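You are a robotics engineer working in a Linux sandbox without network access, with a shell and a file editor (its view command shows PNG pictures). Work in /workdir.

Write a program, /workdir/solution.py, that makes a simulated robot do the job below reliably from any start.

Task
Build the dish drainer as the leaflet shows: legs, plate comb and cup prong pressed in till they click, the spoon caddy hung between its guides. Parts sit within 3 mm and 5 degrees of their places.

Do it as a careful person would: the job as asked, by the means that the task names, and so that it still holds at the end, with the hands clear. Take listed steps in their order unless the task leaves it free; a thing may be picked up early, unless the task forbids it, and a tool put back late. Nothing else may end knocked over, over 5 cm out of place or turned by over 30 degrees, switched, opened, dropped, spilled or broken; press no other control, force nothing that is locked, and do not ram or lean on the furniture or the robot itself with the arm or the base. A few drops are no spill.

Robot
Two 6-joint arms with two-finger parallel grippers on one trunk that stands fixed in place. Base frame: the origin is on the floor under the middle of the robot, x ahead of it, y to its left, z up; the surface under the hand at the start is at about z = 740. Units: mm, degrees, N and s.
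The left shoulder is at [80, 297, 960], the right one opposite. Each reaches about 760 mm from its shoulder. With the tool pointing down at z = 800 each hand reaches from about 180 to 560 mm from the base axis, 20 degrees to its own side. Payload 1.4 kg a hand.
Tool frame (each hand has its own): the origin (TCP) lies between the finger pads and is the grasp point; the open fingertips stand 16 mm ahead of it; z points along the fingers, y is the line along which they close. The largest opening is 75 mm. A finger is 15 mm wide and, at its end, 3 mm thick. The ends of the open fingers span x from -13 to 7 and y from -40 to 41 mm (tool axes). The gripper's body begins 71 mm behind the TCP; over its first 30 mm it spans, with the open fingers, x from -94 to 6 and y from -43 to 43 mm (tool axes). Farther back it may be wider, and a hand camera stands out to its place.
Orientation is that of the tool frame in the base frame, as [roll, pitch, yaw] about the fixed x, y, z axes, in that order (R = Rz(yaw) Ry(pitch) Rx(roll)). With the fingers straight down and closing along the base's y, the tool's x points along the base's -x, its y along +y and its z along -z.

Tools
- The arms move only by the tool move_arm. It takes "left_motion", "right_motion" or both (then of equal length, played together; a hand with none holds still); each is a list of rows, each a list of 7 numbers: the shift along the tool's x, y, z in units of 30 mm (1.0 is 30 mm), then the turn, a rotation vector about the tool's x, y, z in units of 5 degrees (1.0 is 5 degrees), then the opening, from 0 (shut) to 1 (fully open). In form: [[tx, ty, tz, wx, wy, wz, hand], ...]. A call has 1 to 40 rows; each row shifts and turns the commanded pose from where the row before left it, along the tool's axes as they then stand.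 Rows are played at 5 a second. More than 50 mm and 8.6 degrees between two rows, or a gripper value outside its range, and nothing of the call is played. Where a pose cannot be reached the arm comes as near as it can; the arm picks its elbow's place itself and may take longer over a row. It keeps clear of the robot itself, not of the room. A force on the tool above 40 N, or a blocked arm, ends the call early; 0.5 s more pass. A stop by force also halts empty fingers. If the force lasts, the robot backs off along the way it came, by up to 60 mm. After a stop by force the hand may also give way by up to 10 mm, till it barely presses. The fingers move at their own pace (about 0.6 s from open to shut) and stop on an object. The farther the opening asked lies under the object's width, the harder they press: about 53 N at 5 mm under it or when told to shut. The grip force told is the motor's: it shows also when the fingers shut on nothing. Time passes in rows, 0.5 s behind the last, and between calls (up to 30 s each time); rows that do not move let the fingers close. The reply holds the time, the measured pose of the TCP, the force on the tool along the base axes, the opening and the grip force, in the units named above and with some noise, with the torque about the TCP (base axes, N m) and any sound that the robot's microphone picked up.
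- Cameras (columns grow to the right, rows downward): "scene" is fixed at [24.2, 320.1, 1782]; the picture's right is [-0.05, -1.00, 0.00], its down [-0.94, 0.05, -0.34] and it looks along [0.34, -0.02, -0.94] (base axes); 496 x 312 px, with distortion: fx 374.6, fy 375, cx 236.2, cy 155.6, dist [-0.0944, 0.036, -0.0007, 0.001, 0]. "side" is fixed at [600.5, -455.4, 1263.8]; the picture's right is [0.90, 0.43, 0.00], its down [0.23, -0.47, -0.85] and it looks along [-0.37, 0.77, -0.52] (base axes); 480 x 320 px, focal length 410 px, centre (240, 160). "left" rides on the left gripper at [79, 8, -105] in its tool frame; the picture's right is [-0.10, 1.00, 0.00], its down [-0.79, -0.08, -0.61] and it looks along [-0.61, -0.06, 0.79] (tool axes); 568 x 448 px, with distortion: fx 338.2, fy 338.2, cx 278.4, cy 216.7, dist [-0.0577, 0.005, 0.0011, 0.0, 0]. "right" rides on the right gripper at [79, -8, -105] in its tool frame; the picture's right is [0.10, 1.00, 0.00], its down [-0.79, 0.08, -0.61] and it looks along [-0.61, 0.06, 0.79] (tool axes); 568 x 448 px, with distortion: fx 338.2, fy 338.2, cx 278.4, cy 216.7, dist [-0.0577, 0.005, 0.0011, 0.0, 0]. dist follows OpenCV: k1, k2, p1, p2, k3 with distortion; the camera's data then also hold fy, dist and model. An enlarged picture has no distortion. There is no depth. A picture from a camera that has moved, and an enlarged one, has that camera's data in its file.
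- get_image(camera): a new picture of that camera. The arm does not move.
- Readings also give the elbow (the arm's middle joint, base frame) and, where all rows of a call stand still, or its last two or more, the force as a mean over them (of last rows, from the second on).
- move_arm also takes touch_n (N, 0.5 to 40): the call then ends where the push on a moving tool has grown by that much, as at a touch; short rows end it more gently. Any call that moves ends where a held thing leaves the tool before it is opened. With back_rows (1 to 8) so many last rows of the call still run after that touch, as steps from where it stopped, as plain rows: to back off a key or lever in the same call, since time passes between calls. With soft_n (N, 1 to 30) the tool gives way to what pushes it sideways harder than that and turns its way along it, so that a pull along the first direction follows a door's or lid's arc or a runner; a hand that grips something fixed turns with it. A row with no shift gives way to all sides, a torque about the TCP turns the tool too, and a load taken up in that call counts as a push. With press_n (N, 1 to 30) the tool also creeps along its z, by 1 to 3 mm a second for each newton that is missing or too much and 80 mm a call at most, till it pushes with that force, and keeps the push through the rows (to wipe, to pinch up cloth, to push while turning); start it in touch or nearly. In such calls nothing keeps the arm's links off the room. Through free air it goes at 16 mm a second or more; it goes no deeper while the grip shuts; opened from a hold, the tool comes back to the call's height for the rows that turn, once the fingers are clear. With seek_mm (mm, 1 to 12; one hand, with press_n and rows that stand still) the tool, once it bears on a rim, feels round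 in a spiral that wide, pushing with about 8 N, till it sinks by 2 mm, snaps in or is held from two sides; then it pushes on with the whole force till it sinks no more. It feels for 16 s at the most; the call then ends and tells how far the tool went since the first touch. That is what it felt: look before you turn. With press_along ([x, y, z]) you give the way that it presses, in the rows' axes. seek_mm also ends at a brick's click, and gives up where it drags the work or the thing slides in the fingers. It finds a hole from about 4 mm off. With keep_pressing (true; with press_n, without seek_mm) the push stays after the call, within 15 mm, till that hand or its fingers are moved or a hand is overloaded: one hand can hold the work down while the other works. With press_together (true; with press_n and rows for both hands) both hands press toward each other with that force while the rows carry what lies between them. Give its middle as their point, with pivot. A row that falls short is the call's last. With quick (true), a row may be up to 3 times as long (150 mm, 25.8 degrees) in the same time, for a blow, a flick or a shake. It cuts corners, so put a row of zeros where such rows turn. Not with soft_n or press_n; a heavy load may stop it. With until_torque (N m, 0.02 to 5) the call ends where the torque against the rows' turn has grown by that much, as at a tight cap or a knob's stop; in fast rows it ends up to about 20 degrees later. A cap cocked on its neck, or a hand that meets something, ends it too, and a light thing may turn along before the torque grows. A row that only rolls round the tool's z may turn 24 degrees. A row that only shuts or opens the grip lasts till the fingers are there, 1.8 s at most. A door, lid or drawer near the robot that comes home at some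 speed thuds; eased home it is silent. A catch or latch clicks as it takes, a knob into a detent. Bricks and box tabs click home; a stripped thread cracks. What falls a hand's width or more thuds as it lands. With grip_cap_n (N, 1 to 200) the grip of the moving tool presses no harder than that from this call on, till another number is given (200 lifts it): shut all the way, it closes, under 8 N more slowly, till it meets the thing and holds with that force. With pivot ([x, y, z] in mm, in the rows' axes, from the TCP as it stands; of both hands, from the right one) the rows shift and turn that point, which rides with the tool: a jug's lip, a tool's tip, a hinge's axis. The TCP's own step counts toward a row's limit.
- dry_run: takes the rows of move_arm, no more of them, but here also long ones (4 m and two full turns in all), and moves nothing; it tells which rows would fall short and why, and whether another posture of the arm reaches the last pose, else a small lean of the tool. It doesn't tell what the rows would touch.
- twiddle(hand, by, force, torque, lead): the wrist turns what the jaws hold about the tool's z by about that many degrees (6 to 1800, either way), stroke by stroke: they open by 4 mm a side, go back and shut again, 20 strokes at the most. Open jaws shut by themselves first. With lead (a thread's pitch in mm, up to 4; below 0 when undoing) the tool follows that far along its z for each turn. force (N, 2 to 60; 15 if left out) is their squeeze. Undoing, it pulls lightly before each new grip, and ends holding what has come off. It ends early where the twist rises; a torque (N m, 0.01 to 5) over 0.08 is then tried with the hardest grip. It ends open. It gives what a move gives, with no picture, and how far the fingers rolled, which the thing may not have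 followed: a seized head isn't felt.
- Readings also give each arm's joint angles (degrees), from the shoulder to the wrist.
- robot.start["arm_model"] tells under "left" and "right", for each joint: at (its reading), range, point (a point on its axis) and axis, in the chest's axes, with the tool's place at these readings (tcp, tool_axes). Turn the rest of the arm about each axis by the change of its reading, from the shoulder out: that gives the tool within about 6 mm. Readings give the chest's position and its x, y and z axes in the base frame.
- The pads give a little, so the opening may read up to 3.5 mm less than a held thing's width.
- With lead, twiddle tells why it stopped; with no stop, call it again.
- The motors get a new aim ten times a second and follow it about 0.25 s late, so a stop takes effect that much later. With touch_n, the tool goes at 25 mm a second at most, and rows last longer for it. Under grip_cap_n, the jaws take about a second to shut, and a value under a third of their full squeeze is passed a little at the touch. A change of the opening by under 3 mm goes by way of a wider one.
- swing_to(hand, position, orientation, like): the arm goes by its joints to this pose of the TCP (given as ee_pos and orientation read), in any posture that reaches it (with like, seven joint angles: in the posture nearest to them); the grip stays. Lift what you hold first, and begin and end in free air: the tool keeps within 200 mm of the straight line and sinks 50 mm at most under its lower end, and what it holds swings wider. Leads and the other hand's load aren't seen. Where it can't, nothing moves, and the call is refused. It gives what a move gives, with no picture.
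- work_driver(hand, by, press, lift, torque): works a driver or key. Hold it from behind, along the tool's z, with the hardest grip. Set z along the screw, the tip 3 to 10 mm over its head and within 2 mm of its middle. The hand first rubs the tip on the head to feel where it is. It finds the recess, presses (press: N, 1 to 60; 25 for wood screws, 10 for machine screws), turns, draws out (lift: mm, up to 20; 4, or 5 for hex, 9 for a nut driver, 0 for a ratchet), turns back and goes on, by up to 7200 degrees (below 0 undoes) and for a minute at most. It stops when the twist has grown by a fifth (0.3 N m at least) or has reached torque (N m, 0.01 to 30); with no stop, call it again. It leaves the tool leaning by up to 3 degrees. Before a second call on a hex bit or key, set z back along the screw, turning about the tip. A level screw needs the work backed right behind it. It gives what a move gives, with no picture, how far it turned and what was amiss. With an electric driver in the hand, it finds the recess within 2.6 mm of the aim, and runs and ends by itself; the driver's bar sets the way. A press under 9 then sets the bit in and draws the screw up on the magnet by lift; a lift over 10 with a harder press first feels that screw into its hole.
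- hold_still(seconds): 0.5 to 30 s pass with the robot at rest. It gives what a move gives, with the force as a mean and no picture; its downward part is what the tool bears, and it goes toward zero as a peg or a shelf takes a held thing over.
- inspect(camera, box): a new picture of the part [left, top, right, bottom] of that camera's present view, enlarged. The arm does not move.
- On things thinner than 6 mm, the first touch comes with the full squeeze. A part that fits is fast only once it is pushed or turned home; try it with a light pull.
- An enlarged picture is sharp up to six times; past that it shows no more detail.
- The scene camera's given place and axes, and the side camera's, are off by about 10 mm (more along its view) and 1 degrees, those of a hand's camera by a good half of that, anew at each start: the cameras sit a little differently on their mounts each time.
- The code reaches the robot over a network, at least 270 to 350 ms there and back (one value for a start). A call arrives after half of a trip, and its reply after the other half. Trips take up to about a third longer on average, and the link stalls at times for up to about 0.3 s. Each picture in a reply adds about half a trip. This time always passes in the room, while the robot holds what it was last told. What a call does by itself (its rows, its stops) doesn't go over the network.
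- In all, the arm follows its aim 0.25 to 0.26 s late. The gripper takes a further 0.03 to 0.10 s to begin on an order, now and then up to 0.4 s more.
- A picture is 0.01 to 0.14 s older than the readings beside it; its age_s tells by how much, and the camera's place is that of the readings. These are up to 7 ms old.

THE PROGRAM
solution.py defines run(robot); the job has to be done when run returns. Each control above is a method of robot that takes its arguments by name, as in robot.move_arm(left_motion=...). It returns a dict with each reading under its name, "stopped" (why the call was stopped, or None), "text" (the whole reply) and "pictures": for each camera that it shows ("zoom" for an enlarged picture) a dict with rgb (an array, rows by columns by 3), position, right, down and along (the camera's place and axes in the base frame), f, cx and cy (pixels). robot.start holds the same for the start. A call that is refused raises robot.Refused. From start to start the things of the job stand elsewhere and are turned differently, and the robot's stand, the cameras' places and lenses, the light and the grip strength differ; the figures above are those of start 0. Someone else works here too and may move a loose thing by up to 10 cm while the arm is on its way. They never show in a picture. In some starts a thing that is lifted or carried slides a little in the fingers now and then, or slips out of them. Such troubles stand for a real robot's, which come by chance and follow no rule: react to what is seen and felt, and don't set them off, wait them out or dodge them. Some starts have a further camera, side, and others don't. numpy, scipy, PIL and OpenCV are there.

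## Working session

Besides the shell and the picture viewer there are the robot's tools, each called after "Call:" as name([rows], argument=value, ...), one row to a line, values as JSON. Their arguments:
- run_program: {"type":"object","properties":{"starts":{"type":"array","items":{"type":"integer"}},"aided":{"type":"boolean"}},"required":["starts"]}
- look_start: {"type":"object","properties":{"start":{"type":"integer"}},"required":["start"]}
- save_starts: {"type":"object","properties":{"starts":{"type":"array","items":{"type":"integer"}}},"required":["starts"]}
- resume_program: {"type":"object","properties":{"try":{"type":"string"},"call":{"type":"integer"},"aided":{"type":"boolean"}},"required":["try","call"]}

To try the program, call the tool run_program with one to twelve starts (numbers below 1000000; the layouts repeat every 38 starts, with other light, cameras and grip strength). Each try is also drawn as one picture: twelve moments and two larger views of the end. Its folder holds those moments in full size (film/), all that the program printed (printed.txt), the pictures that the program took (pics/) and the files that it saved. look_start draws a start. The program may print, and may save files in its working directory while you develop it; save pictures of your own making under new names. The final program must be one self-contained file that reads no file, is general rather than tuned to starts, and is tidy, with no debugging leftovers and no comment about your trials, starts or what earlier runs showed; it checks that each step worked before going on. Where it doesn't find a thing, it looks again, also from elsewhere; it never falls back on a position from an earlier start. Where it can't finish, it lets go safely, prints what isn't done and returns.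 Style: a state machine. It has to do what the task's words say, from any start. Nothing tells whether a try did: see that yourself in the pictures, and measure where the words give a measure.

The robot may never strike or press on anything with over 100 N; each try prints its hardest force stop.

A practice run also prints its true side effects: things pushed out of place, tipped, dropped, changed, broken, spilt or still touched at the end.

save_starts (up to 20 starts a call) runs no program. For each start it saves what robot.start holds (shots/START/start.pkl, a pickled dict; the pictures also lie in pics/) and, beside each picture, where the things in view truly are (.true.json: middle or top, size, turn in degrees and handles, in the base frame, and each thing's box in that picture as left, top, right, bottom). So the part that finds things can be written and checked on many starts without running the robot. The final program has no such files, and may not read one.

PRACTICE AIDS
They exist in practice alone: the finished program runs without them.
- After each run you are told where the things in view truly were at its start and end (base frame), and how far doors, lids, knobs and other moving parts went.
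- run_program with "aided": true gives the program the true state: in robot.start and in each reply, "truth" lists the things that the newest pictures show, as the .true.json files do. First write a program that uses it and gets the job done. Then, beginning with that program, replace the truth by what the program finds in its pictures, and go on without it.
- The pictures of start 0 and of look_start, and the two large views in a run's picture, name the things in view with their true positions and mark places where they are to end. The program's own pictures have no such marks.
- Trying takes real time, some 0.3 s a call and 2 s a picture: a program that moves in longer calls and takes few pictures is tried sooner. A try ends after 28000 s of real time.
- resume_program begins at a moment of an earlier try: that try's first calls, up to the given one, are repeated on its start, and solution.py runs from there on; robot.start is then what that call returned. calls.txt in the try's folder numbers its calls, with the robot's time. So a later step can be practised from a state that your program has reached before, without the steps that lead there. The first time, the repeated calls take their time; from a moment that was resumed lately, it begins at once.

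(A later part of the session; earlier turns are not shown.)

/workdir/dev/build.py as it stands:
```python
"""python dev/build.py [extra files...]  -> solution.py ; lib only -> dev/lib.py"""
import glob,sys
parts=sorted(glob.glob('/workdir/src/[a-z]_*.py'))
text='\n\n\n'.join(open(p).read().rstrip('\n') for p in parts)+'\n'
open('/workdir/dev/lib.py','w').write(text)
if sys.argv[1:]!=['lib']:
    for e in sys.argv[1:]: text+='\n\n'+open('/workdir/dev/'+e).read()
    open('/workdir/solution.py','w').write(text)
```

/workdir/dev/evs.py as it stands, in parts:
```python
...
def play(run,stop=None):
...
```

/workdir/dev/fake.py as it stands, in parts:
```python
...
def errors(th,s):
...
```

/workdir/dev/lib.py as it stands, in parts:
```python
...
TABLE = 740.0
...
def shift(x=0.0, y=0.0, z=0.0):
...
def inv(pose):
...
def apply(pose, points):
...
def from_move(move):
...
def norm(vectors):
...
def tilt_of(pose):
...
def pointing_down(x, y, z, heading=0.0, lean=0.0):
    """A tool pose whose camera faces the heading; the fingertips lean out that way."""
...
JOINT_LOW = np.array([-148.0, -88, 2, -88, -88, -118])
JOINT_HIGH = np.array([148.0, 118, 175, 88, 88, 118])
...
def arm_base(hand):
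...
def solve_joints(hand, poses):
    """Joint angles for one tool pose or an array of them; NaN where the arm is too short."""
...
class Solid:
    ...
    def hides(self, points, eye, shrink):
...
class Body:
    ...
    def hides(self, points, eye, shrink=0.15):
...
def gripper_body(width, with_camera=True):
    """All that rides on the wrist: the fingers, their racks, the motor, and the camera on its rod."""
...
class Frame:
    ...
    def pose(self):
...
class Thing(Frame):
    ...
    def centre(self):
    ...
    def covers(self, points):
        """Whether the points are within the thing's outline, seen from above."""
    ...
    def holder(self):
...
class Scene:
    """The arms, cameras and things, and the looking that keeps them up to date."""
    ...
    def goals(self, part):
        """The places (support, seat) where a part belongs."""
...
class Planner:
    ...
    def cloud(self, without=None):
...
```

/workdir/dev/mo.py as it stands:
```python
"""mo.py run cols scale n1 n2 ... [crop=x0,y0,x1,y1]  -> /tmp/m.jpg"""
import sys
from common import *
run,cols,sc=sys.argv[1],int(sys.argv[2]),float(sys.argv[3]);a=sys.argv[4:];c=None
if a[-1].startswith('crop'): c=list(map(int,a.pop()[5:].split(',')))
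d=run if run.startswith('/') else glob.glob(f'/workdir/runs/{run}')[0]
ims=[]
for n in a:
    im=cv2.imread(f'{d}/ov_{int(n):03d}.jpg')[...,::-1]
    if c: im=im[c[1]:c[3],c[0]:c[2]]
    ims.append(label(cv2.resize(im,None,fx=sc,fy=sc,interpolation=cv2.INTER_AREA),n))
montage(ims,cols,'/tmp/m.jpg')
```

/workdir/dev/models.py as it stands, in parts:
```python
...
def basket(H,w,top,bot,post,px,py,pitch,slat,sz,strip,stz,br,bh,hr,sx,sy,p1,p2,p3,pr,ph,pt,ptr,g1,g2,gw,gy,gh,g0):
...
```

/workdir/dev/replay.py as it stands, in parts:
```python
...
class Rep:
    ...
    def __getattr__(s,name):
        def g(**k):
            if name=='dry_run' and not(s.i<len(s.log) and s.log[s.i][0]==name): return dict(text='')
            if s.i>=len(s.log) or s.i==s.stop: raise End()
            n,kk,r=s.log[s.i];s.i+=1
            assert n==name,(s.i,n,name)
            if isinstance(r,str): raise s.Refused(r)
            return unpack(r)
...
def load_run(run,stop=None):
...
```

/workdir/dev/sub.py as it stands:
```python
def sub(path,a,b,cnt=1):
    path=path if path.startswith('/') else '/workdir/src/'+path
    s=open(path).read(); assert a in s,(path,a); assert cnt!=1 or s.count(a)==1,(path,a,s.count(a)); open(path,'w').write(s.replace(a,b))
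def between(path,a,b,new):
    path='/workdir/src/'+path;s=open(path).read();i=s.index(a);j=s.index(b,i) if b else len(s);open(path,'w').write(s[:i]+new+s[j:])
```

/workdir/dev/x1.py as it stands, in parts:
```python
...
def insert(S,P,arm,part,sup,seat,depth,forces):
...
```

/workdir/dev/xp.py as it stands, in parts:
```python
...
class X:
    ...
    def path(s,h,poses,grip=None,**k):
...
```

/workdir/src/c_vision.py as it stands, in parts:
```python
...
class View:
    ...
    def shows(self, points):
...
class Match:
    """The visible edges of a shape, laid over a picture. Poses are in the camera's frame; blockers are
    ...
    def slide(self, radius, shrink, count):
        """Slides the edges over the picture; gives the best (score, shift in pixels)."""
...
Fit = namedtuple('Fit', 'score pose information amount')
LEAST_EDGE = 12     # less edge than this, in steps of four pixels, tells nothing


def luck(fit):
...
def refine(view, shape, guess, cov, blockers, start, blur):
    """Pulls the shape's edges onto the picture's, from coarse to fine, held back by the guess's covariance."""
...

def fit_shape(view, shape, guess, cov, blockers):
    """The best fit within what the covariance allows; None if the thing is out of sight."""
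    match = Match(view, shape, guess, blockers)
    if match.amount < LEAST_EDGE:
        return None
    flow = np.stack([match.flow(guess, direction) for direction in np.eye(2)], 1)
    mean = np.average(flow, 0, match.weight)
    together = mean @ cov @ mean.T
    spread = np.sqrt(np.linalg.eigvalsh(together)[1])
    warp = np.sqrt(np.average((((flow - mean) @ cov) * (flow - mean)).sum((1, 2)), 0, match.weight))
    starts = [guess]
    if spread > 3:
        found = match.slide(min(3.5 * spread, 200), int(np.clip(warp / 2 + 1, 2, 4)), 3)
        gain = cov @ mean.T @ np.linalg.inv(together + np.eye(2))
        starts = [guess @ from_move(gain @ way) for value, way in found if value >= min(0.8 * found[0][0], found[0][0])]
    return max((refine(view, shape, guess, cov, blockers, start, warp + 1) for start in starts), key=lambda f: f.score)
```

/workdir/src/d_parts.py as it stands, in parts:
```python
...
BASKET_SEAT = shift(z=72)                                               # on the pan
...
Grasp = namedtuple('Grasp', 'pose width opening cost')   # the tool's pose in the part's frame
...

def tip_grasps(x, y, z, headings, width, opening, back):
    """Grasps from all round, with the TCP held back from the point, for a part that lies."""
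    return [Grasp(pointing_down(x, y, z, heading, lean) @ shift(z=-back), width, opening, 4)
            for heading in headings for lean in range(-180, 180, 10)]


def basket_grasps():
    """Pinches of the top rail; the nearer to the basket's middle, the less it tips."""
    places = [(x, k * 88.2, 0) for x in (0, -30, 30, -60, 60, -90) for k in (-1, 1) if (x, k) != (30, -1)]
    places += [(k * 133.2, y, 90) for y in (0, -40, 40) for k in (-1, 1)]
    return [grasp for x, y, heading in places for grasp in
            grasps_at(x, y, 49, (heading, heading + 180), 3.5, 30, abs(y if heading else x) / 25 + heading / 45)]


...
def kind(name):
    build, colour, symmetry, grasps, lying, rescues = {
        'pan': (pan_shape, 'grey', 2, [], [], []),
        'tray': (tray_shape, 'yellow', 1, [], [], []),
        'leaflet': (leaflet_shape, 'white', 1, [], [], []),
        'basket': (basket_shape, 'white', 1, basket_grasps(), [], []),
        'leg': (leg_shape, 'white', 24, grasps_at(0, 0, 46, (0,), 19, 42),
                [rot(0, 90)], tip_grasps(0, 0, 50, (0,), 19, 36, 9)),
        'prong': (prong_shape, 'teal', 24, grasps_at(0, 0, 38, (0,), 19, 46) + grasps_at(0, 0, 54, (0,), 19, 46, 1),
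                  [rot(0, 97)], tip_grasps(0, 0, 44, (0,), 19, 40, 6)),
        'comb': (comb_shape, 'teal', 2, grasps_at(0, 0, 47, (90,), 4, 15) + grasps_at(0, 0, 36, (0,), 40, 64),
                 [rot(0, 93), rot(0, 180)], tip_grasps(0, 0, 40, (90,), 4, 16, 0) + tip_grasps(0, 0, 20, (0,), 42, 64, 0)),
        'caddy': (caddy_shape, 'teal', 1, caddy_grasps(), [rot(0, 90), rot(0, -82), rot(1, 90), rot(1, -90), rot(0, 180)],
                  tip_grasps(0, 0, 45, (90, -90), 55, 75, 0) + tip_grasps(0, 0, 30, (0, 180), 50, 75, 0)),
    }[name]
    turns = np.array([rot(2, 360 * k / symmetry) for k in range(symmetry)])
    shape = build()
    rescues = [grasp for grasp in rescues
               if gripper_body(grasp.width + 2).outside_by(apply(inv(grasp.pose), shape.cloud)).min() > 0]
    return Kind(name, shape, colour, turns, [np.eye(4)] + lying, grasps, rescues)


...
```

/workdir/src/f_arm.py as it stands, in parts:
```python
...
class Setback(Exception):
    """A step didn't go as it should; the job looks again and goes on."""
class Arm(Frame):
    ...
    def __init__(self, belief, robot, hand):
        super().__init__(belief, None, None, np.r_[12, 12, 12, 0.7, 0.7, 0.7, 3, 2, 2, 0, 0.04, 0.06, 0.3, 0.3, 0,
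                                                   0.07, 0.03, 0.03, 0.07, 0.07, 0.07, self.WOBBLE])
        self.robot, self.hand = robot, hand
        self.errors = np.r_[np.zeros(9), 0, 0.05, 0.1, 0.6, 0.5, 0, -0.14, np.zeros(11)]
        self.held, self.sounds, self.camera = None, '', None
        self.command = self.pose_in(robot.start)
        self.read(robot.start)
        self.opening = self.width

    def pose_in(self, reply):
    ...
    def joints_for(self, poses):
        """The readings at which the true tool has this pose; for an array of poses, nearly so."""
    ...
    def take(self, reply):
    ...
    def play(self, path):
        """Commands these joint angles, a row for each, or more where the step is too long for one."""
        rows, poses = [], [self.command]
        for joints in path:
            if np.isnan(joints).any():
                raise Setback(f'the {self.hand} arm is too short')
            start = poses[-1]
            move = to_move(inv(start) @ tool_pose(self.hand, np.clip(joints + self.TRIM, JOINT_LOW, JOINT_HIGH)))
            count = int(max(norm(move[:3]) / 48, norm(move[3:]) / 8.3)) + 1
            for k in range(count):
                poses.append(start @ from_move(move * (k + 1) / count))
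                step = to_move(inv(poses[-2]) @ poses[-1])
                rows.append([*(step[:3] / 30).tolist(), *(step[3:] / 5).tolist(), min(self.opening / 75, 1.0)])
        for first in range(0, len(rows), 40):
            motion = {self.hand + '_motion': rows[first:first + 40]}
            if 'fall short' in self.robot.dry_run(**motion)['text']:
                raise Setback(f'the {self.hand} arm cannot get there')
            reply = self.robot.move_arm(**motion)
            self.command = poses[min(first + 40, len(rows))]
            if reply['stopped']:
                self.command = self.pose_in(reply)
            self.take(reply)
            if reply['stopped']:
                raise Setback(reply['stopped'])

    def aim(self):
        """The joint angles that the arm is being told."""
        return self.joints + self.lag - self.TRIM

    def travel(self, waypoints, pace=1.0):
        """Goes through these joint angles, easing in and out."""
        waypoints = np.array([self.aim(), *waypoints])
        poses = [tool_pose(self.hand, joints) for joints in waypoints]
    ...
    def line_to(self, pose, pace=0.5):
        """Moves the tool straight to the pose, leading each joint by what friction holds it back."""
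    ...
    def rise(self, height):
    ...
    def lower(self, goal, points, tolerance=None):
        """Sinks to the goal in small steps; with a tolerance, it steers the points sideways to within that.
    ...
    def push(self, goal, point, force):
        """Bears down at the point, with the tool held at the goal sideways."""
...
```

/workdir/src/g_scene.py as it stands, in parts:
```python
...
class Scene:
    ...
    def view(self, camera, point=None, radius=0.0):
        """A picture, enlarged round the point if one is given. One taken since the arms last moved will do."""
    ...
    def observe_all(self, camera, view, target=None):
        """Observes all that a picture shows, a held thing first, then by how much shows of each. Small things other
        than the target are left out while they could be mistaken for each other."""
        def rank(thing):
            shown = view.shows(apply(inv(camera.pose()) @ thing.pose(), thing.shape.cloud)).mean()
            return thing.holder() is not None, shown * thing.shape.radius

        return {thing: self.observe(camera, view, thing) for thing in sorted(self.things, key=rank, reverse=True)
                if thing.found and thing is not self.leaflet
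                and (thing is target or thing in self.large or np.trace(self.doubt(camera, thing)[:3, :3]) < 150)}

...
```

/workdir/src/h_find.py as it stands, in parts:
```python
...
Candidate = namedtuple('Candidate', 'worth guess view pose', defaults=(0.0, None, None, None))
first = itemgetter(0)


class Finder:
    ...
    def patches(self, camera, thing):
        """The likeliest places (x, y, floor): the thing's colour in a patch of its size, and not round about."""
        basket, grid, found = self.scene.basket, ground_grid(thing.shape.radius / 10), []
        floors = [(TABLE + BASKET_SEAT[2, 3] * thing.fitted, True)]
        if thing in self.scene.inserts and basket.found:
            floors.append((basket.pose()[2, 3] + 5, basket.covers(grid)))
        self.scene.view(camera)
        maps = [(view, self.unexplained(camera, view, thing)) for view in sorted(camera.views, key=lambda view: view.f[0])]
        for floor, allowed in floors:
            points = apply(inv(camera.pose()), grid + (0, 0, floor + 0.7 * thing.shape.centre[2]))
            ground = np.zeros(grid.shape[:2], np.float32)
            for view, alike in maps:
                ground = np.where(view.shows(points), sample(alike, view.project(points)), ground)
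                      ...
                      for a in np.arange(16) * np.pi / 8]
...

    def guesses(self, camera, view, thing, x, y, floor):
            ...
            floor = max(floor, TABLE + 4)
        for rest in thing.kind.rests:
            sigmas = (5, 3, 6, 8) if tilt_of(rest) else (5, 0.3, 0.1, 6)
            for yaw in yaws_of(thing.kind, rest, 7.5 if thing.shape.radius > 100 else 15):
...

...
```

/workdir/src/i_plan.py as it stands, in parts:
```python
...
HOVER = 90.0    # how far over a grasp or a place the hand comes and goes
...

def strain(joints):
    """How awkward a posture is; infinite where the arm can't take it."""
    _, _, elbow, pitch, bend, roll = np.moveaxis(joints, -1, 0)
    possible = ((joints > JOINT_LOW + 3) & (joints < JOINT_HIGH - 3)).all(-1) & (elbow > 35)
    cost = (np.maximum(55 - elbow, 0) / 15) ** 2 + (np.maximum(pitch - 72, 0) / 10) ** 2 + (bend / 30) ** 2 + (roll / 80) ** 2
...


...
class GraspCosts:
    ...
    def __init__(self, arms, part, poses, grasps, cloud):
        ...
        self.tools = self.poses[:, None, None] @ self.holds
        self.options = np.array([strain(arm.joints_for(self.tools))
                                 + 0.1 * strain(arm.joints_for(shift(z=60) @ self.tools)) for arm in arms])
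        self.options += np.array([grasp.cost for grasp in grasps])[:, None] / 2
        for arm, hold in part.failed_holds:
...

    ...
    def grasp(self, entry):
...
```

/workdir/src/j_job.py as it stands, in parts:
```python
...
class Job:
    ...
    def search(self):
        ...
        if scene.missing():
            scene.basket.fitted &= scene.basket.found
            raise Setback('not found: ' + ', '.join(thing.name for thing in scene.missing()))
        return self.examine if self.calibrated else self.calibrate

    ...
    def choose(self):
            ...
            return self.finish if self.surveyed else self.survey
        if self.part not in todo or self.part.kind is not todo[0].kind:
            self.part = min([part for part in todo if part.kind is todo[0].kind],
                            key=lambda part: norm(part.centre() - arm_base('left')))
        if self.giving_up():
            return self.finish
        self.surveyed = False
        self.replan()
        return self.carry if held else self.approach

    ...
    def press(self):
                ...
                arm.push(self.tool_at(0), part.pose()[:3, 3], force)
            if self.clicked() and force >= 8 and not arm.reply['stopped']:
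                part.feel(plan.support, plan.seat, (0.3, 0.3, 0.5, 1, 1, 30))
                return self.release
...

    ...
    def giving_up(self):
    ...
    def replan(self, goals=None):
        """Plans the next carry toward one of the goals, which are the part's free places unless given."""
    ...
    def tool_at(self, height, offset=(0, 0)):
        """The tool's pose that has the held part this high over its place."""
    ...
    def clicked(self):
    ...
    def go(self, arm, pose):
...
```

```bash
cd /workdir/dev; PYTHONPATH=. python - <<'E'
from sub import *
sub('/workdir/dev/replay.py',"            assert n==name","            if n==name=='move_arm' and len(list(k.values())[0])!=len(list(kk.values())[0]): n,kk,r=s.log[s.i];s.i+=1\n            assert n==name")
E
python lg.py 020_start66 20 50 'left (tray|basket|pan)' | grep see | cut -c1-110;  cat > /tmp/a.py <<'E'
import sys,re;sys.path.insert(0,'/workdir/dev')
from replay import *
np.set_printoptions(precision=2,suppress=True,linewidth=220)
d,G,R=load_run('020_start66',330);J=G['Job'](R);t=G['Scene'].observe_all
def oa(S,c,*a):
    r=t(S,c,*a);a=S.arms[0]
    if c.name=='left' and (R.i in (23,25,27,29,71,79,97,126,142,194) or R.i>200 and R.i%5==0): print(R.i,a.errors[:3].round(),'off',a.errors[3:9],'sag',a.errors[10:14],'wob',a.errors[-6:][1:4],np.sqrt(np.diag(S.belief.cov))[10:14])
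    return r
G['Scene'].observe_all=oa
try: J.run()
except End: pass
E
OPENBLAS_NUM_THREADS=1 python /tmp/a.py | grep "^[0-9]"; python mo.py 020_start66 2 0.6 25 27
```

```text
[23] see left basket NO 0.28/1377 0.28/1377 T [-6. 0.6 0.1]
[25] see left basket ok 0.63/137 0.63/137 [-27.7 -4. -12.4 0.6 1.3 2.8] T [-6.5 0.7 0.1]
[25] see left pan ok 0.41/446 0.42/446 [-8.1 3.2 5.5 0.6 -0.4 0.5] T [-3.4 1.6 -0.]
[25] see left tray NO 0.25/139 0.29/133 T [-4.3 -0.1 0.1]
[27] see left tray ?? 0.34/55 T
[27] see left pan ok 0.42/401 0.46/401 [-2. 0.5 2.1 -0. 0.2 -0.2] T [-3.5 1.6 -0.]
[29] see left tray ok 0.53/288 0.58/295 [2.8 -9.7 4.7 -0.7 -0.5 -0.] T [-4.1 -0.8 0.2]
[42] see left tray ok 0.60/267 0.70/271 [-1.1 -2.3 0.5 -0.4 -0.4 -0.] T [-5.3 1.2 0.1]
[44] see left tray ok 0.60/267 0.68/272 [-2.3 -1.9 0.2 -0.1 -0.1 0.1] T [-7. 3.8 0.1]
[46] see left tray ok 0.62/256 0.61/251 [-1.2 0.1 0.3 -0. -0.1 0.1] T [-6.3 3.9 0.1]
23 [0. 0. 0.] off [0. 0. 0. 0. 0. 0.] sag [0.05 0.1  0.6  0.5 ] wob [0. 0. 0.] [0.04 0.06 0.3  0.3 ]
25 [ 0.  7. 12.] off [-0.3  -0.33 -0.21 -0.14 -1.55  3.15] sag [0.04 0.09 0.6  0.5 ] wob [-0. -0. -0.] [0.04 0.06 0.3  0.3 ]
27 [-0.  6. 12.] off [-0.31 -0.16 -0.24 -0.2  -1.35  2.94] sag [0.05 0.09 0.59 0.5 ] wob [ 0.07  0.04 -0.05] [0.04 0.06 0.3  0.3 ]
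29 [-13.   1.  24.] off [ 1.29  1.24 -0.32 -2.65 -1.23  5.06] sag [0.15 0.1  0.41 0.49] wob [ 0.06  0.03 -0.07] [0.03 0.06 0.25 0.3 ]
71 [-16.  -5.  14.] off [ 1.94  0.84 -1.86 -0.58 -0.97  5.49] sag [0.17 0.05 0.63 0.49] wob [-0.01 -0.04 -0.09] [0.02 0.06 0.22 0.3 ]
79 [-11.  -4.  13.] off [ 1.41  0.38 -1.63 -0.07 -1.    4.92] sag [0.17 0.07 0.41 0.5 ] wob [ 0.08  0.03 -0.02] [0.02 0.05 0.2  0.3 ]
97 [-11.  -3.  10.] off [ 1.33  0.46 -1.79  0.41 -0.97  4.87] sag [0.16 0.03 0.38 0.5 ] wob [ 0.13  0.05 -0.04] [0.02 0.04 0.18 0.3 ]
126 [-11.  -3.  10.] off [ 1.31  0.97 -1.81  0.68 -0.96  4.86] sag [ 0.13 -0.    0.26  0.49] wob [ 0.14  0.08 -0.04] [0.02 0.03 0.12 0.3 ]
142 [-7. -4.  8.] off [ 1.08  0.77 -1.38  1.02 -0.63  4.43] sag [0.1  0.01 0.28 0.57] wob [0.14 0.14 0.37] [0.02 0.03 0.12 0.29]
194 [-5. -4.  3.] off [ 0.86 -0.06 -0.56  1.16 -0.32  4.22] sag [0.07 0.01 0.29 1.  ] wob [ 0.16  0.11 -0.08] [0.01 0.03 0.12 0.27]Traceback (most recent call last):
  File "/tmp/a.py", line 10, in <module>
    try: J.run()
         ~~~~~^^
  File "sol", line 1481, in run
  File "sol", line 1583, in approach
  File "sol", line 909, in line_to
  File "sol", line 902, in travel
  File "sol", line 883, in play
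  File "/workdir/dev/replay.py", line 16, in g
    assert n==name,(s.i,n,name)
           ^^^^^^^
AssertionError: (223, 'get_image', 'move_arm')
```

View /tmp/m.jpg

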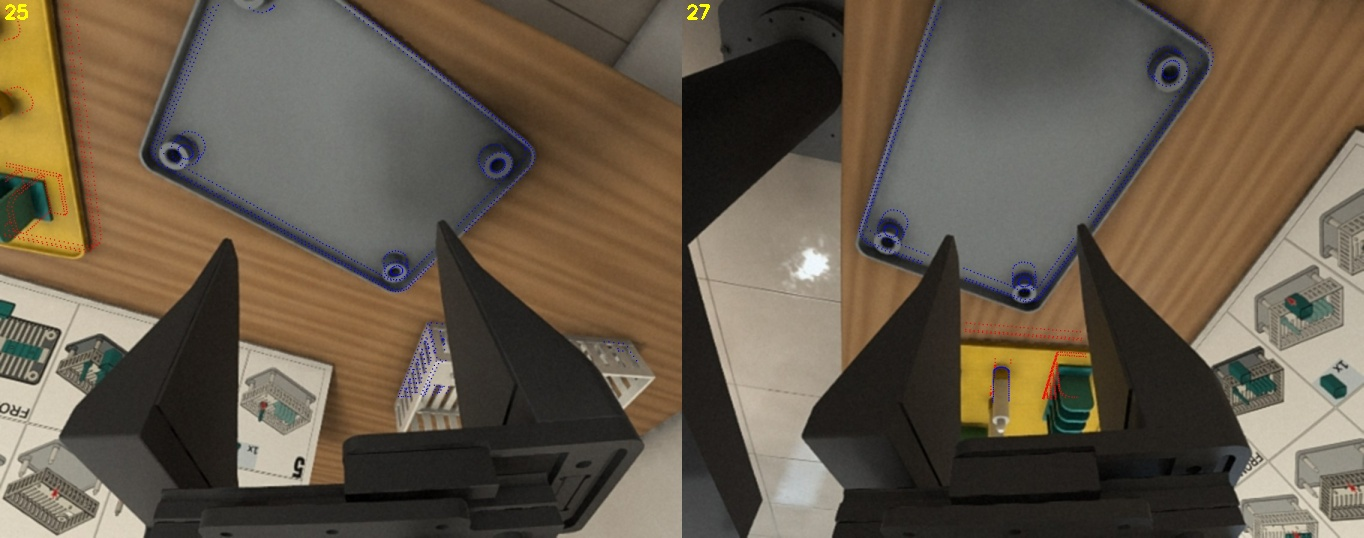

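```bash
cd /workdir/dev; export OPENBLAS_NUM_THREADS=1; sed -i "s/>'016'/>'017'/" t_cal.py; cat > /tmp/e.py <<'E'
from sub import *
between('c_vision.py','def fit_shape(',None,'''def fit_shape(view, shape, guess, cov, blockers):
    """The best fit within what the covariance allows; None if the thing is out of sight. Doubt that shifts the
    thing's image is met by sliding that image; doubt that warps it much, by sliding several warped ones."""
    match = Match(view, shape, guess, blockers)
    if match.amount < LEAST_EDGE:
        return None
    flow = np.stack([match.flow(guess, direction) for direction in np.eye(2)], 1)
    mean, root = np.average(flow, 0, match.weight), np.linalg.cholesky(cov)
    together, warping = mean @ cov @ mean.T, (flow - mean) @ root
    spread = np.sqrt(np.linalg.eigvalsh(together)[1])
    warps, ways = np.linalg.eigh(np.average(warping.transpose(0, 2, 1) @ warping, 0, match.weight))
    wide = warps > 8
    blur = 1 + np.sqrt(np.where(wide, warps / 9, warps).sum())
    starts = [(1.0, guess)]
    if spread > 3:
        gain, starts = cov @ mean.T @ np.linalg.inv(together + np.eye(2)), [(0.0, guess)]
        for steps in itertools.product(np.linspace(-2.4, 2.4, 5), repeat=min(wide.sum(), 2)):
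            move = (np.eye(6) - gain @ mean) @ root @ ways[:, 6 - len(steps):] @ steps
            warped = Match(view, shape, guess @ from_move(move), blockers) if steps else match
            if warped.amount >= LEAST_EDGE:
                starts += [(value, guess @ from_move(move + gain @ way))
                           for value, way in warped.slide(min(3.5 * spread, 200), int(np.clip(blur / 2, 2, 4)), 3)]
    starts = sorted(starts, key=first, reverse=True)[:3 + 3 * wide.any()]
    best = max((refine(view, shape, guess, cov, blockers, start, blur)
                for value, start in starts if value >= 0.8 * starts[0][0]), key=first)
    return best._replace(score=best.score - 0.08 * wide.any())
''')
sub('h_find.py','first = itemgetter(0)\n','')
sub('c_vision.py','tells nothing\n','tells nothing\nfirst = itemgetter(0)\n')
sub('g_scene.py','''            shown = view.shows(apply(inv(camera.pose()) @ thing.pose(), thing.shape.cloud)).mean()
            return thing.holder() is not None, shown * thing.shape.radius
''','''            points = apply(inv(camera.pose()) @ thing.pose(), thing.shape.cloud[::7])
            hidden = gripper_body(round(camera.parent.width), False).hides(apply(camera.local, points), camera.local[:3, 3])
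            return thing.holder() is not None, (view.shows(points) & ~hidden).mean() * thing.shape.radius
''')
sub('g_scene.py','Observes all that a picture shows,','Observes all that a hand sees,')
E
PYTHONPATH=. python /tmp/e.py; python build.py lib; time python t_cal.py
```

```text
017_start39  0.59  22:bas 0.46/588
018_start50  0.55  15:pan 0.48/132  19:bas 0.44/459  22:bas 0.48/1219  28:tra 0.49/315  32:tra 0.46/324
018_start52  0.61  17:bas 0.45/246
018_start54  0.58  18:bas 0.47/201  23:bas 0.49/304
018_start56  0.55  14:pan 0.48/197  20:bas 0.48/646  25:bas 0.45/437  29:tra 0.48/279
018_start57  0.57  13:pan 0.45/205  17:pan 0.45/142  19:pan 0.49/414  19:bas 0.46/291
018_start58  0.57  15:pan 0.49/356  25:tra 0.48/286
018_start59  0.60  19:bas 0.45/411
020_start55  0.61  25:bas 0.44/260  38:pan 0.47/146
020_start62  0.49  14:tra 0.47/310  14:pan 0.45/234  16:pan 0.45/155  20:pan 0.49/437  20:basNO 0.33/456  23:bas 0.46/1296  25:bas 0.44/524  29:tra 0.49/280  38:pan 0.42/143  45:tra 0.47/237
020_start64  0.62  18:bas 0.49/347  23:bas 0.46/226
020_start65  0.59  14:bas?? 0.36/145  18:bas 0.48/463  22:bas 0.48/1196
22 0.6001836590696885
real	4m6.938s
user	7m58.785s
sys	0m2.484s
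```

```bash
cd /workdir/dev; export OPENBLAS_NUM_THREADS=1; DRAW=1 python -c "
from evs import play
play('020_start62',46)"; python lg.py ev_020_start62 12 30 'pan|tray|basket' | cut -c1-120; python mo.py /tmp/ev_020_start62 2 0.6 20 23
```

```text
[12] FIND scene leg True [550.4 -135.1 784.6] 0.41
[12] FIND scene leg True [490.2 -137.8 784.5] 0.54
[12] FIND scene leg True [492.7 -197.7 784.5] 0.55
[14] see right tray ok 0.46/310 0.47/312 [ 1.1 -3.8 -14.4 0.9 1.3 1.1] T [8.4 17. -0.]
[14] see right pan ok 0.43/234 0.45/236 [-2.6 0.5 -1.9 -0.4 0.3 0.3] T [4.4 13.3 -0.]
[16] see right tray ok 0.54/282 0.61/286 [2.5 2. 2. 0.7 0.2 0.1] T [0.6 11.3 0.2]
[16] see right pan ok 0.45/155 0.45/155 [-3.1 -0.9 -1.4 -0.2 -0.1 0.4] T [-0.5 13.2 -0.]
[18] see right tray ok 0.64/287 0.65/287 [0.5 -0.8 -0.5 -0.1 -0.1 0.2] T [0.5 13.7 0.3]
[18] see right pan ok 0.39/71 0.60/76 [0.5 -3.2 0. -0. -0. 0.] T [-0.8 13.3 0.]
[20] see right pan ok 0.48/437 0.49/436 [-4. 5.7 -0.7 0.2 0. -0.] T [-1.9 14.1 -0.1]
[20] see right basket NO 0.25/456 0.33/449 T [-8.5 19.4 0.]
[20] see right tray ok 0.60/71 0.62/68 [-0.3 0.2 -0.3 -0.1 -0. 0.] T [-0. 14.5 0.4]
[23] see left basket ok 0.17/1296 0.46/1336 [-11.4 3.4 -8.3 -1.7 -3. -9.5] T [-7.1 17.2 -0.]
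[23] see left pan ?? 0.39/114 0.31/114 T [-1.5 12.9 -0.]
[25] see left pan ok 0.61/392 0.53/393 [0.3 -2.7 1. -0.4 0.4 -1.4] T [-1.7 12.9 0.1]
[25] see left basket ok 0.40/524 0.44/534 [-4.6 -1.7 -0.2 -0.1 0.1 -0.] T [-5.5 14.9 -0.1]
[25] see left tray ok 0.59/80 0.64/81 [-1. 3.4 -1.9 -0.2 0.1 0.4] T [0.1 13.4 0.2]
[27] see left pan ok 0.60/466 0.61/466 [2.6 -1.4 1.7 -0.2 -0.5 -0.1] T [-1.8 12.3 0.5]
[27] see left tray ok 0.72/66 0.74/63 [0.2 0.3 2.1 -0.1 -0.3 0.1] T
[29] see left tray ok 0.49/280 0.49/277 [0.5 -5. 0.3 -0.2 0. 0.] T [-1. 13.7 0.3]Traceback (most recent call last):
  File "<string>", line 3, in <module>
    play('020_start62',46)
    ~~~~^^^^^^^^^^^^^^^^^^
  File "/workdir/dev/evs.py", line 10, in play
    from fake import Fake
ModuleNotFoundError: No module named 'fake'
[ WARN:0@0.010] global loadsave.cpp:275 findDecoder imread_('/tmp/ev_020_start62/ov_020.jpg'): can't open/read file: check file path/integrity
Traceback (most recent call last):
  File "/workdir/dev/mo.py", line 9, in <module>
    im=cv2.imread(f'{d}/ov_{int(n):03d}.jpg')[...,::-1]
       ~~~~~~~~~~~~~~~~~~~~~~~~~~~~~~~~~~~~~~^^^^^^^^^^
TypeError: 'NoneType' object is not subscriptable
```

View /tmp/m.jpg

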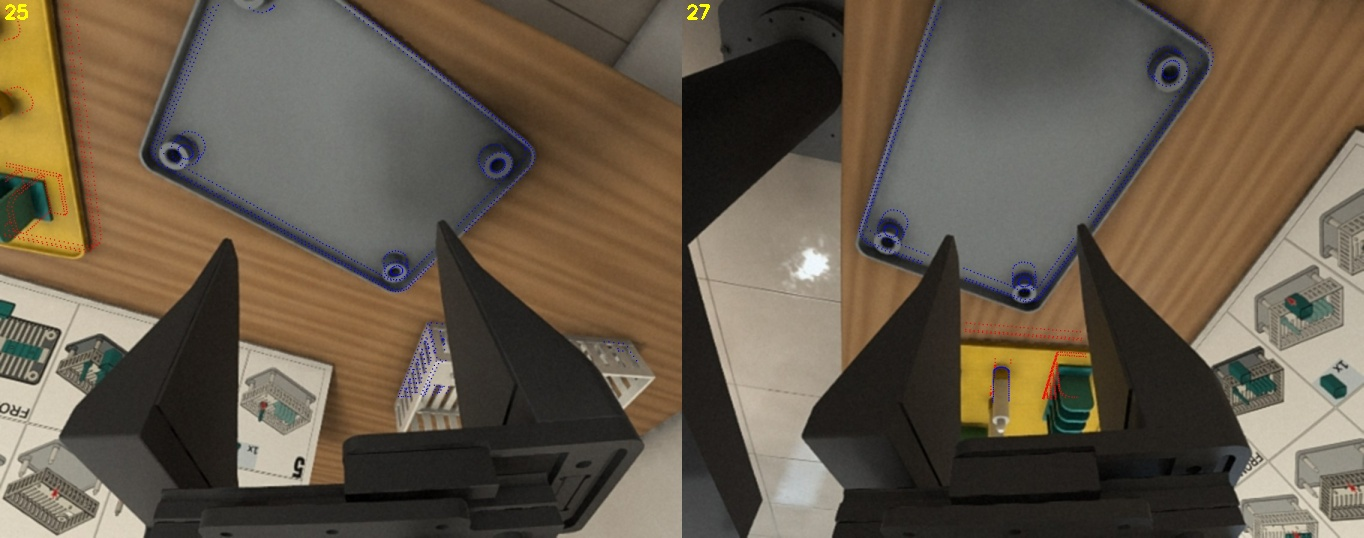

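```bash
cd /workdir/dev; export OPENBLAS_NUM_THREADS=1; cat > /tmp/e.py <<'E'
from sub import *
sub('f_arm.py','0.7, 0.7, 0.7, 3, 2, 2,','1, 1, 1, 3.5, 3, 3,')
sub('/workdir/dev/t_cal.py','return run,np.mean(sc),o','return run,np.mean(sc),o,[a.errors[:14] for a in J.scene.arms]')
E
PYTHONPATH=. python /tmp/e.py; cat >> t_cal.py <<'E'
E=np.array([r[3] for r in R]).reshape(-1,14);np.set_printoptions(precision=2,suppress=True,linewidth=200);print(E.mean(0));print(E.std(0));print(abs(E).max(0))
E
python build.py lib; python t_cal.py
```

```text
017_start39  0.59  22:bas 0.46/588
018_start50  0.56  15:pan 0.49/132  19:bas 0.44/459  22:bas 0.48/1222  28:tra 0.49/314  32:tra 0.49/323
018_start52  0.61  17:bas 0.45/246
018_start54  0.62  18:bas 0.49/200  23:bas 0.49/303
018_start56  0.55  14:pan 0.48/197  20:bas 0.48/646  25:bas 0.45/437
018_start57  0.58  13:pan 0.45/205  19:bas 0.46/291
018_start58  0.57  15:pan 0.49/356  25:tra 0.48/289
018_start59  0.60  19:bas 0.45/412
020_start55  0.61  25:bas 0.44/257  38:pan 0.48/145
020_start62  0.49  14:tra 0.46/310  14:pan 0.45/234  16:pan 0.45/155  20:pan 0.49/431  20:basNO 0.33/454  25:bas 0.43/525  29:tra 0.46/274  38:pan 0.42/142  45:tra 0.46/240
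020_start64  0.63  18:bas 0.49/347  23:bas 0.46/228
020_start65  0.61  14:bas?? 0.36/145  18:bas 0.48/463  22:bas 0.49/1195
22 0.6056668950674369
[-1.34 -0.81  0.4   0.09 -0.6  -0.26  0.27 -0.65 -0.66  0.    0.06  0.1   0.55  0.51]
[13.82 12.87  4.54  0.7   0.42  0.54  2.41  1.25  2.73  0.    0.02  0.02  0.16  0.03]
[33.34 29.48 12.8   1.59  1.58  1.79  6.66  3.1   8.72  0.    0.11  0.14  0.8   0.61]
```

```bash
cd /workdir/dev; python lg.py 020_start60 50 80 'leg' | grep -v STATE | cut -c1-130 | grep -v "see scene" | head -30; ls ../runs/020_start60/pics | tail -3
```

```text
[51] see left leg* ok 0.54/62 0.54/61 0.53/61 [1.2 1.3 0. 0.2 -0.2 0.] T [-7.9 -15. 1.8]
[51] see left leg ok 0.65/22 0.70/22 [-0.1 -0.2 -0.2 -0.1 -0.1 -0.] T [-7.5 -16.4 1.4]
[51] see left leg ok 0.71/60 0.76/60 [-1.1 -0.3 0.1 0.1 -0.2 -0.1] T [-7.3 -15.9 0.6]
[51] see left leg ok 0.72/42 0.70/41 [-0. 0.1 -0.2 0. -0. -0.] T [-7.3 -16.4 1.8]
[51] PLAN leg left 0.07 lean 9.39 [-0.1 -0.1 45.7] w 18 True [488.1 260. 747.5]
[52] DROP leg [379.5 -57.1 909.3]
[53] SETBACK the leg has slipped out
[54] width 11.9 [-0.9 -0.1 0.3]
[69] rate scene leg 0.93
[69] rate scene leg 1.11
[69] rate scene leg 0.94
[69] rate scene leg 1.11
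[69] FIND scene leg True [415.3 -111.7 753.] 87.63
[71] see right leg ok 0.73/49 0.73/49 [-0. 0. -0.1 0. -0.1 -0.] T [-7.5 -15.6 1.3]
[71] see right leg ok 0.66/50 0.67/50 [-0.2 -0. 0.1 0. 0.1 -0.] T [-8. -14.9 1.]
[71] see right leg ok 0.73/60 0.75/58 [1.1 2.2 -0.3 2.3 -0.8 -0.] T [-6.5 -16.2 -0.3]
[71] see right leg ok 0.71/56 0.70/56 [-0.1 0. -0.1 0. 0. -0.] T [-6.5 -17.1 1.7]
[72] LOOKALIKES leg [94.6 71.7]
[74] see right leg ok 0.68/51 0.70/51 [0.1 0.1 0. 0. -0.1 0.] T [-6.8 -16.6 1.3]
[74] see right leg ok 0.71/46 0.70/46 [0. 0.1 -0. 0.1 -0. 0.] T [-7.3 -15.9 0.9]
[74] see right leg ok 0.72/59 0.73/59 [-0. -0.1 -0.2 -0. -0. -0.] T [-6.5 -15.9 -0.5]
[74] see right leg ok 0.69/56 0.71/56 [0. 0.1 -0.1 0. -0. 0.] T [-6.4 -16.9 1.6]
[75] LOOKALIKES leg [93.2 66.2]
[77] see right leg ok 0.66/51 0.65/52 [-0.1 -0.1 0. -0. -0. -0.] T [-6.3 -16.2 1.3]
[77] see right leg ok 0.70/50 0.71/50 [-0.1 -0.1 0.1 -0.1 0. 0.] T [-6.9 -15.5 1.]
[77] see right leg ok 0.77/59 0.77/59 [0.1 0.1 0. -0. -0. 0.] T [-6.2 -15.7 -0.3]
[78] LOOKALIKES leg [93.5 72.1]
[78] see right leg ok 0.84/110 0.84/110 [-0.4 0.9 0. 0.2 0. -0.] T [-6.6 -15.8 0.4]
[78] SETBACK no way to take the leg to its place
149_zoom.png
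150_zoom.json
150_zoom.png
```

```bash
cd /workdir/dev; python mo.py 020_start60 2 0.5 74 78
```

```text
(no output)
```

View /tmp/m.jpg

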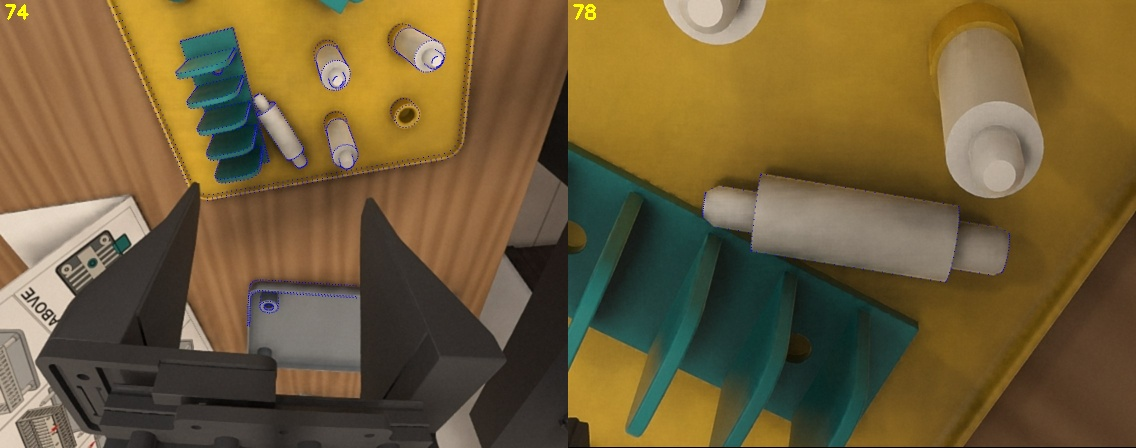

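```bash
cd /workdir/dev; cat > /tmp/e.py <<'E'
from sub import *
sub('f_arm.py','''            if reply['stopped']:
                self.command = self.pose_in(reply)
            self.take(reply)
            if reply['stopped']:
                raise Setback(reply['stopped'])
''','''            self.take(reply)
            if reply['stopped']:
                self.stand_still()
                raise Setback(reply['stopped'])

    def stand_still(self):
        """After a stop the commanded pose isn't known exactly; a swing to where the arm stands settles it."""
        self.command = self.read_pose
        position, orientation, like = (self.reply[f'{self.hand}_{name}'] for name in ('ee_pos', 'orientation', 'joint angles'))
        self.take(self.robot.swing_to(hand=self.hand, position=position, orientation=orientation, like=like))
''')
sub('d_parts.py',"tip_grasps(0, 0, 50, (0,), 19, 36, 9))","tip_grasps((22, 36, 50), (0,), 19, 30, 8))")
sub('d_parts.py',"tip_grasps(0, 0, 44, (0,), 19, 40, 6))","tip_grasps((28, 44, 60), (0,), 19, 32, 6))")
sub('d_parts.py',"tip_grasps(0, 0, 40, (90,), 4, 16, 0) + tip_grasps(0, 0, 20, (0,), 42, 64, 0))","tip_grasps((40,), (90,), 4, 15) + tip_grasps((8, 30), (0,), 42, 60))")
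sub('d_parts.py',"tip_grasps(0, 0, 45, (90, -90), 55, 75, 0) + tip_grasps(0, 0, 30, (0, 180), 50, 75, 0))","tip_grasps((20, 50), (90, -90), 55, 72) + tip_grasps((25,), (0, 180), 50, 72))")
between('d_parts.py','def tip_grasps','def basket_grasps','''def tip_grasps(heights, headings, width, opening, back=0):
    """Grasps from all round for a part that lies, with the TCP held back from the part's axis."""
    return [Grasp(pointing_down(0, 0, z, heading, lean) @ shift(z=-back), width, opening, 4)
            for z in heights for heading in headings for lean in range(-180, 180, 10)]


''')
sub('h_find.py','''        floors = [(TABLE + BASKET_SEAT[2, 3] * thing.fitted, True)]
''','''        floors = [(TABLE + BASKET_SEAT[2, 3] * thing.fitted, True)]
        if thing is basket and self.scene.goals(basket):
            floors.append((TABLE + BASKET_SEAT[2, 3] + 13, self.scene.pan.covers(grid)))    # on top of the pins
''')
sub('h_find.py','''            sigmas = (5, 3, 6, 8) if tilt_of(rest) else''','''            sigmas = (5, 3, 6, 8) if tilt_of(rest) or floor > TABLE + 75 else''')
sub('j_job.py','''            if self.clicked() and force >= 8 and not arm.reply['stopped']:
''','''            if self.clicked():
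                arm.push(self.tool_at(0), part.pose()[:3, 3], 8)
''')
sub('j_job.py','''        self.replan()
        self.go(self.arm, self.tool_at(HOVER, -12''','''        intended = self.plan
        self.replan()
        if intended.final and not self.plan.final:
            self.part.failed_holds.append((self.arm, intended.grasp.pose))
        self.go(self.arm, self.tool_at(HOVER, -12''')
sub('j_job.py','''            scene.basket.fitted &= scene.basket.found
''','''            scene.basket.fitted &= scene.basket.found
            self.attempts[self.part] += 2
''')
between('j_job.py','        if self.part not in todo or','        if self.giving_up():','''        self.part = min([part for part in todo if part.kind is todo[0].kind],
                        key=lambda part: (tilt_of(part.pose()) > 45, norm(part.centre() - arm_base('left'))))
''')
sub('i_plan.py','''def strain(joints):
    """How awkward a posture is; infinite where the arm can't take it."""''','''def strain(joints, margin=3):
    """How awkward a posture is; infinite where the arm can't take it with so many degrees to spare."""''')
sub('i_plan.py','''((joints > JOINT_LOW + 3) & (joints < JOINT_HIGH - 3)).all(-1) & (elbow > 35)''','''((joints > JOINT_LOW + margin) & (joints < JOINT_HIGH - margin)).all(-1) & (elbow > 33 + margin)''')
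sub('i_plan.py','''        self.options = np.array([strain(arm.joints_for(self.tools))
                                 + 0.1 * strain(arm.joints_for(shift(z=60) @ self.tools)) for arm in arms])
''','''        margin, lift = (1, 40) if len(grasps) == 1 else (3, 60)     # a grasp yet to be made may turn out differently
        self.options = np.array([strain(arm.joints_for(self.tools), margin)
                                 + 0.2 * strain(arm.joints_for(shift(z=lift) @ self.tools), margin) for arm in arms])
''')
E
PYTHONPATH=. python /tmp/e.py; cat > x4.py <<'E'
def run(robot):
    np.set_printoptions(precision=2,suppress=True,linewidth=200)
    S=Scene(robot);arm=S.arms[1]
    def show(t): print(t,arm.reply['time'],arm.read_pose[:3,3],arm.lag,arm.force)
    arm.opening=0
    arm.travel([solve_joints('right',pointing_down(600,-330,900,0,40))]);show('free')
    arm.line_to(pointing_down(600,-330,790,0,40))
    while arm.lower(shift(z=-30)@arm.pose(),[(0,0,0)]): pass
    g=arm.pose()
    ss=arm.stand_still
    def st(): show('stop');ss();show('swung');print(arm.reply['text'].split('\n')[-3:])
    arm.stand_still=st
    for f in (8,15,21,24):
        try: arm.push(g,g[:3,3],f);show('push')
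        except (Setback,robot.Refused) as e: print(e)
    arm.rise(80);show('free')
    arm.travel([solve_joints('right',pointing_down(95,-520,980,-80,10))]);show('park')
    arm.travel([solve_joints('right',pointing_down(600,-330,900,0,40))]);show('free')
E
python build.py x4.py
```

```text
(no output)
```

Call:
run_program(starts=[52], aided=true)

```text
start 52: the program ran to its end; ended at 58 s after 50 calls; force stops 0; side effects: none; picture: runs/021_start52/film.png
truly, at the start (base frame, mm): drainer drip pan middle [437.0, 177.0, 751.0], turned -172.0 degrees; drainer basket middle [449.0, 550.0, 772.0], turned -82.0 degrees; spoon caddy middle [409.0, -204.0, 782.0], turned -96.0 degrees; drainer leg middle [391.0, -51.0, 784.0], turned 84.0 degrees; drainer leg middle [385.0, -111.0, 784.0], turned 84.0 degrees; drainer leg middle [451.0, -58.0, 784.0], turned 84.0 degrees; drainer leg middle [444.0, -117.0, 784.0], turned 84.0 degrees; plate comb middle [537.0, -102.0, 771.0], turned -96.0 degrees; cup prong middle [545.0, -202.0, 787.0], turned 72.0 degrees; yellow parts tray middle [462.0, -139.0, 750.0], turned -96.0 degrees
truly, at the end (base frame, mm): drainer drip pan middle [437.0, 177.0, 751.0], turned -172.0 degrees; drainer basket middle [449.0, 550.0, 772.0], turned -82.0 degrees; spoon caddy middle [409.0, -204.0, 782.0], turned -96.0 degrees; drainer leg middle [391.0, -51.0, 784.0], turned 84.0 degrees; drainer leg middle [385.0, -111.0, 784.0], turned 84.0 degrees; drainer leg middle [451.0, -58.0, 784.0], turned 84.0 degrees; drainer leg middle [444.0, -117.0, 784.0], turned 84.0 degrees; plate comb middle [537.0, -102.0, 771.0], turned -96.0 degrees; cup prong middle [545.0, -202.0, 787.0], turned 72.0 degrees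; yellow parts tray middle [462.0, -139.0, 750.0], turned -96.0 degrees
free 5.0 [ 599.1 -332.   907.4] [ 0.26  0.73  0.01 -0.58  0.01  0.07] [-2.1  0.6 -0.2]
push 32.9 [ 606.6 -331.   764.9] [ 0.12  3.22  1.81  4.91 -0.1   0.1 ] [-0.3 -0.2  7.6]
push 35.0 [ 604.4 -331.3  760.9] [ 0.13  5.85  3.21  9.52 -0.19  0.05] [-0.1  0.5 14.9]
stop 37.5 [ 609.1 -331.8  767.5] [ 0.16  9.25  4.08 14.79 -0.34 -0.07] [-1.5  0.   1.4]
swung 38.6 [ 610.1 -331.3  769.3] [-0.07  0.11  0.23 -0.24  0.04 -0.05] [-1.   0.1 -0.8]
['chest position: [0.0, 0.1, 959.9]', 'chest axes: [[1.0, 0.0, 0.0], [0.0, 1.0, 0.0], [0.0, 0.0, 1.0]]', 'stops so far: 1']
stopped in row 4 (right hand): the arm was blocked (hand on something outside); the commanded pose is now the measured one
stop 41.7 [ 608.3 -332.   767.1] [ 0.15 10.54  4.48 17.28 -0.15  0.04] [-3.2  0.5  5.1]
swung 42.9 [ 610.2 -332.   770. ] [ 0.02  0.1   0.58 -0.58 -0.12  0.01] [ 1.8  0.8 -1. ]
['chest position: [0.0, 0.1, 959.9]', 'chest axes: [[1.0, 0.0, 0.0], [0.0, 1.0, 0.0], [0.0, 0.0, 1.0]]', 'stops so far: 2']
stopped in row 7 (right hand): the arm was blocked (hand on something outside); the commanded pose is now the measured one
free 46.0 [ 609.2 -331.6  849.6] [-0.05 -0.89 -0.64  0.34  0.15 -0.06] [-0.5  0.9 -1.5]
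park 51.9 [  95.2 -523.4  981.2] [ 0.19 -0.43  0.4   0.27 -0.21  0.52] [ 0.5 -0.8  0.6]
free 57.5 [ 596.7 -331.1  905.8] [ 0.19  0.98 -0.63 -0.49  0.09 -0.36] [-3.   0.  -0.3]
```

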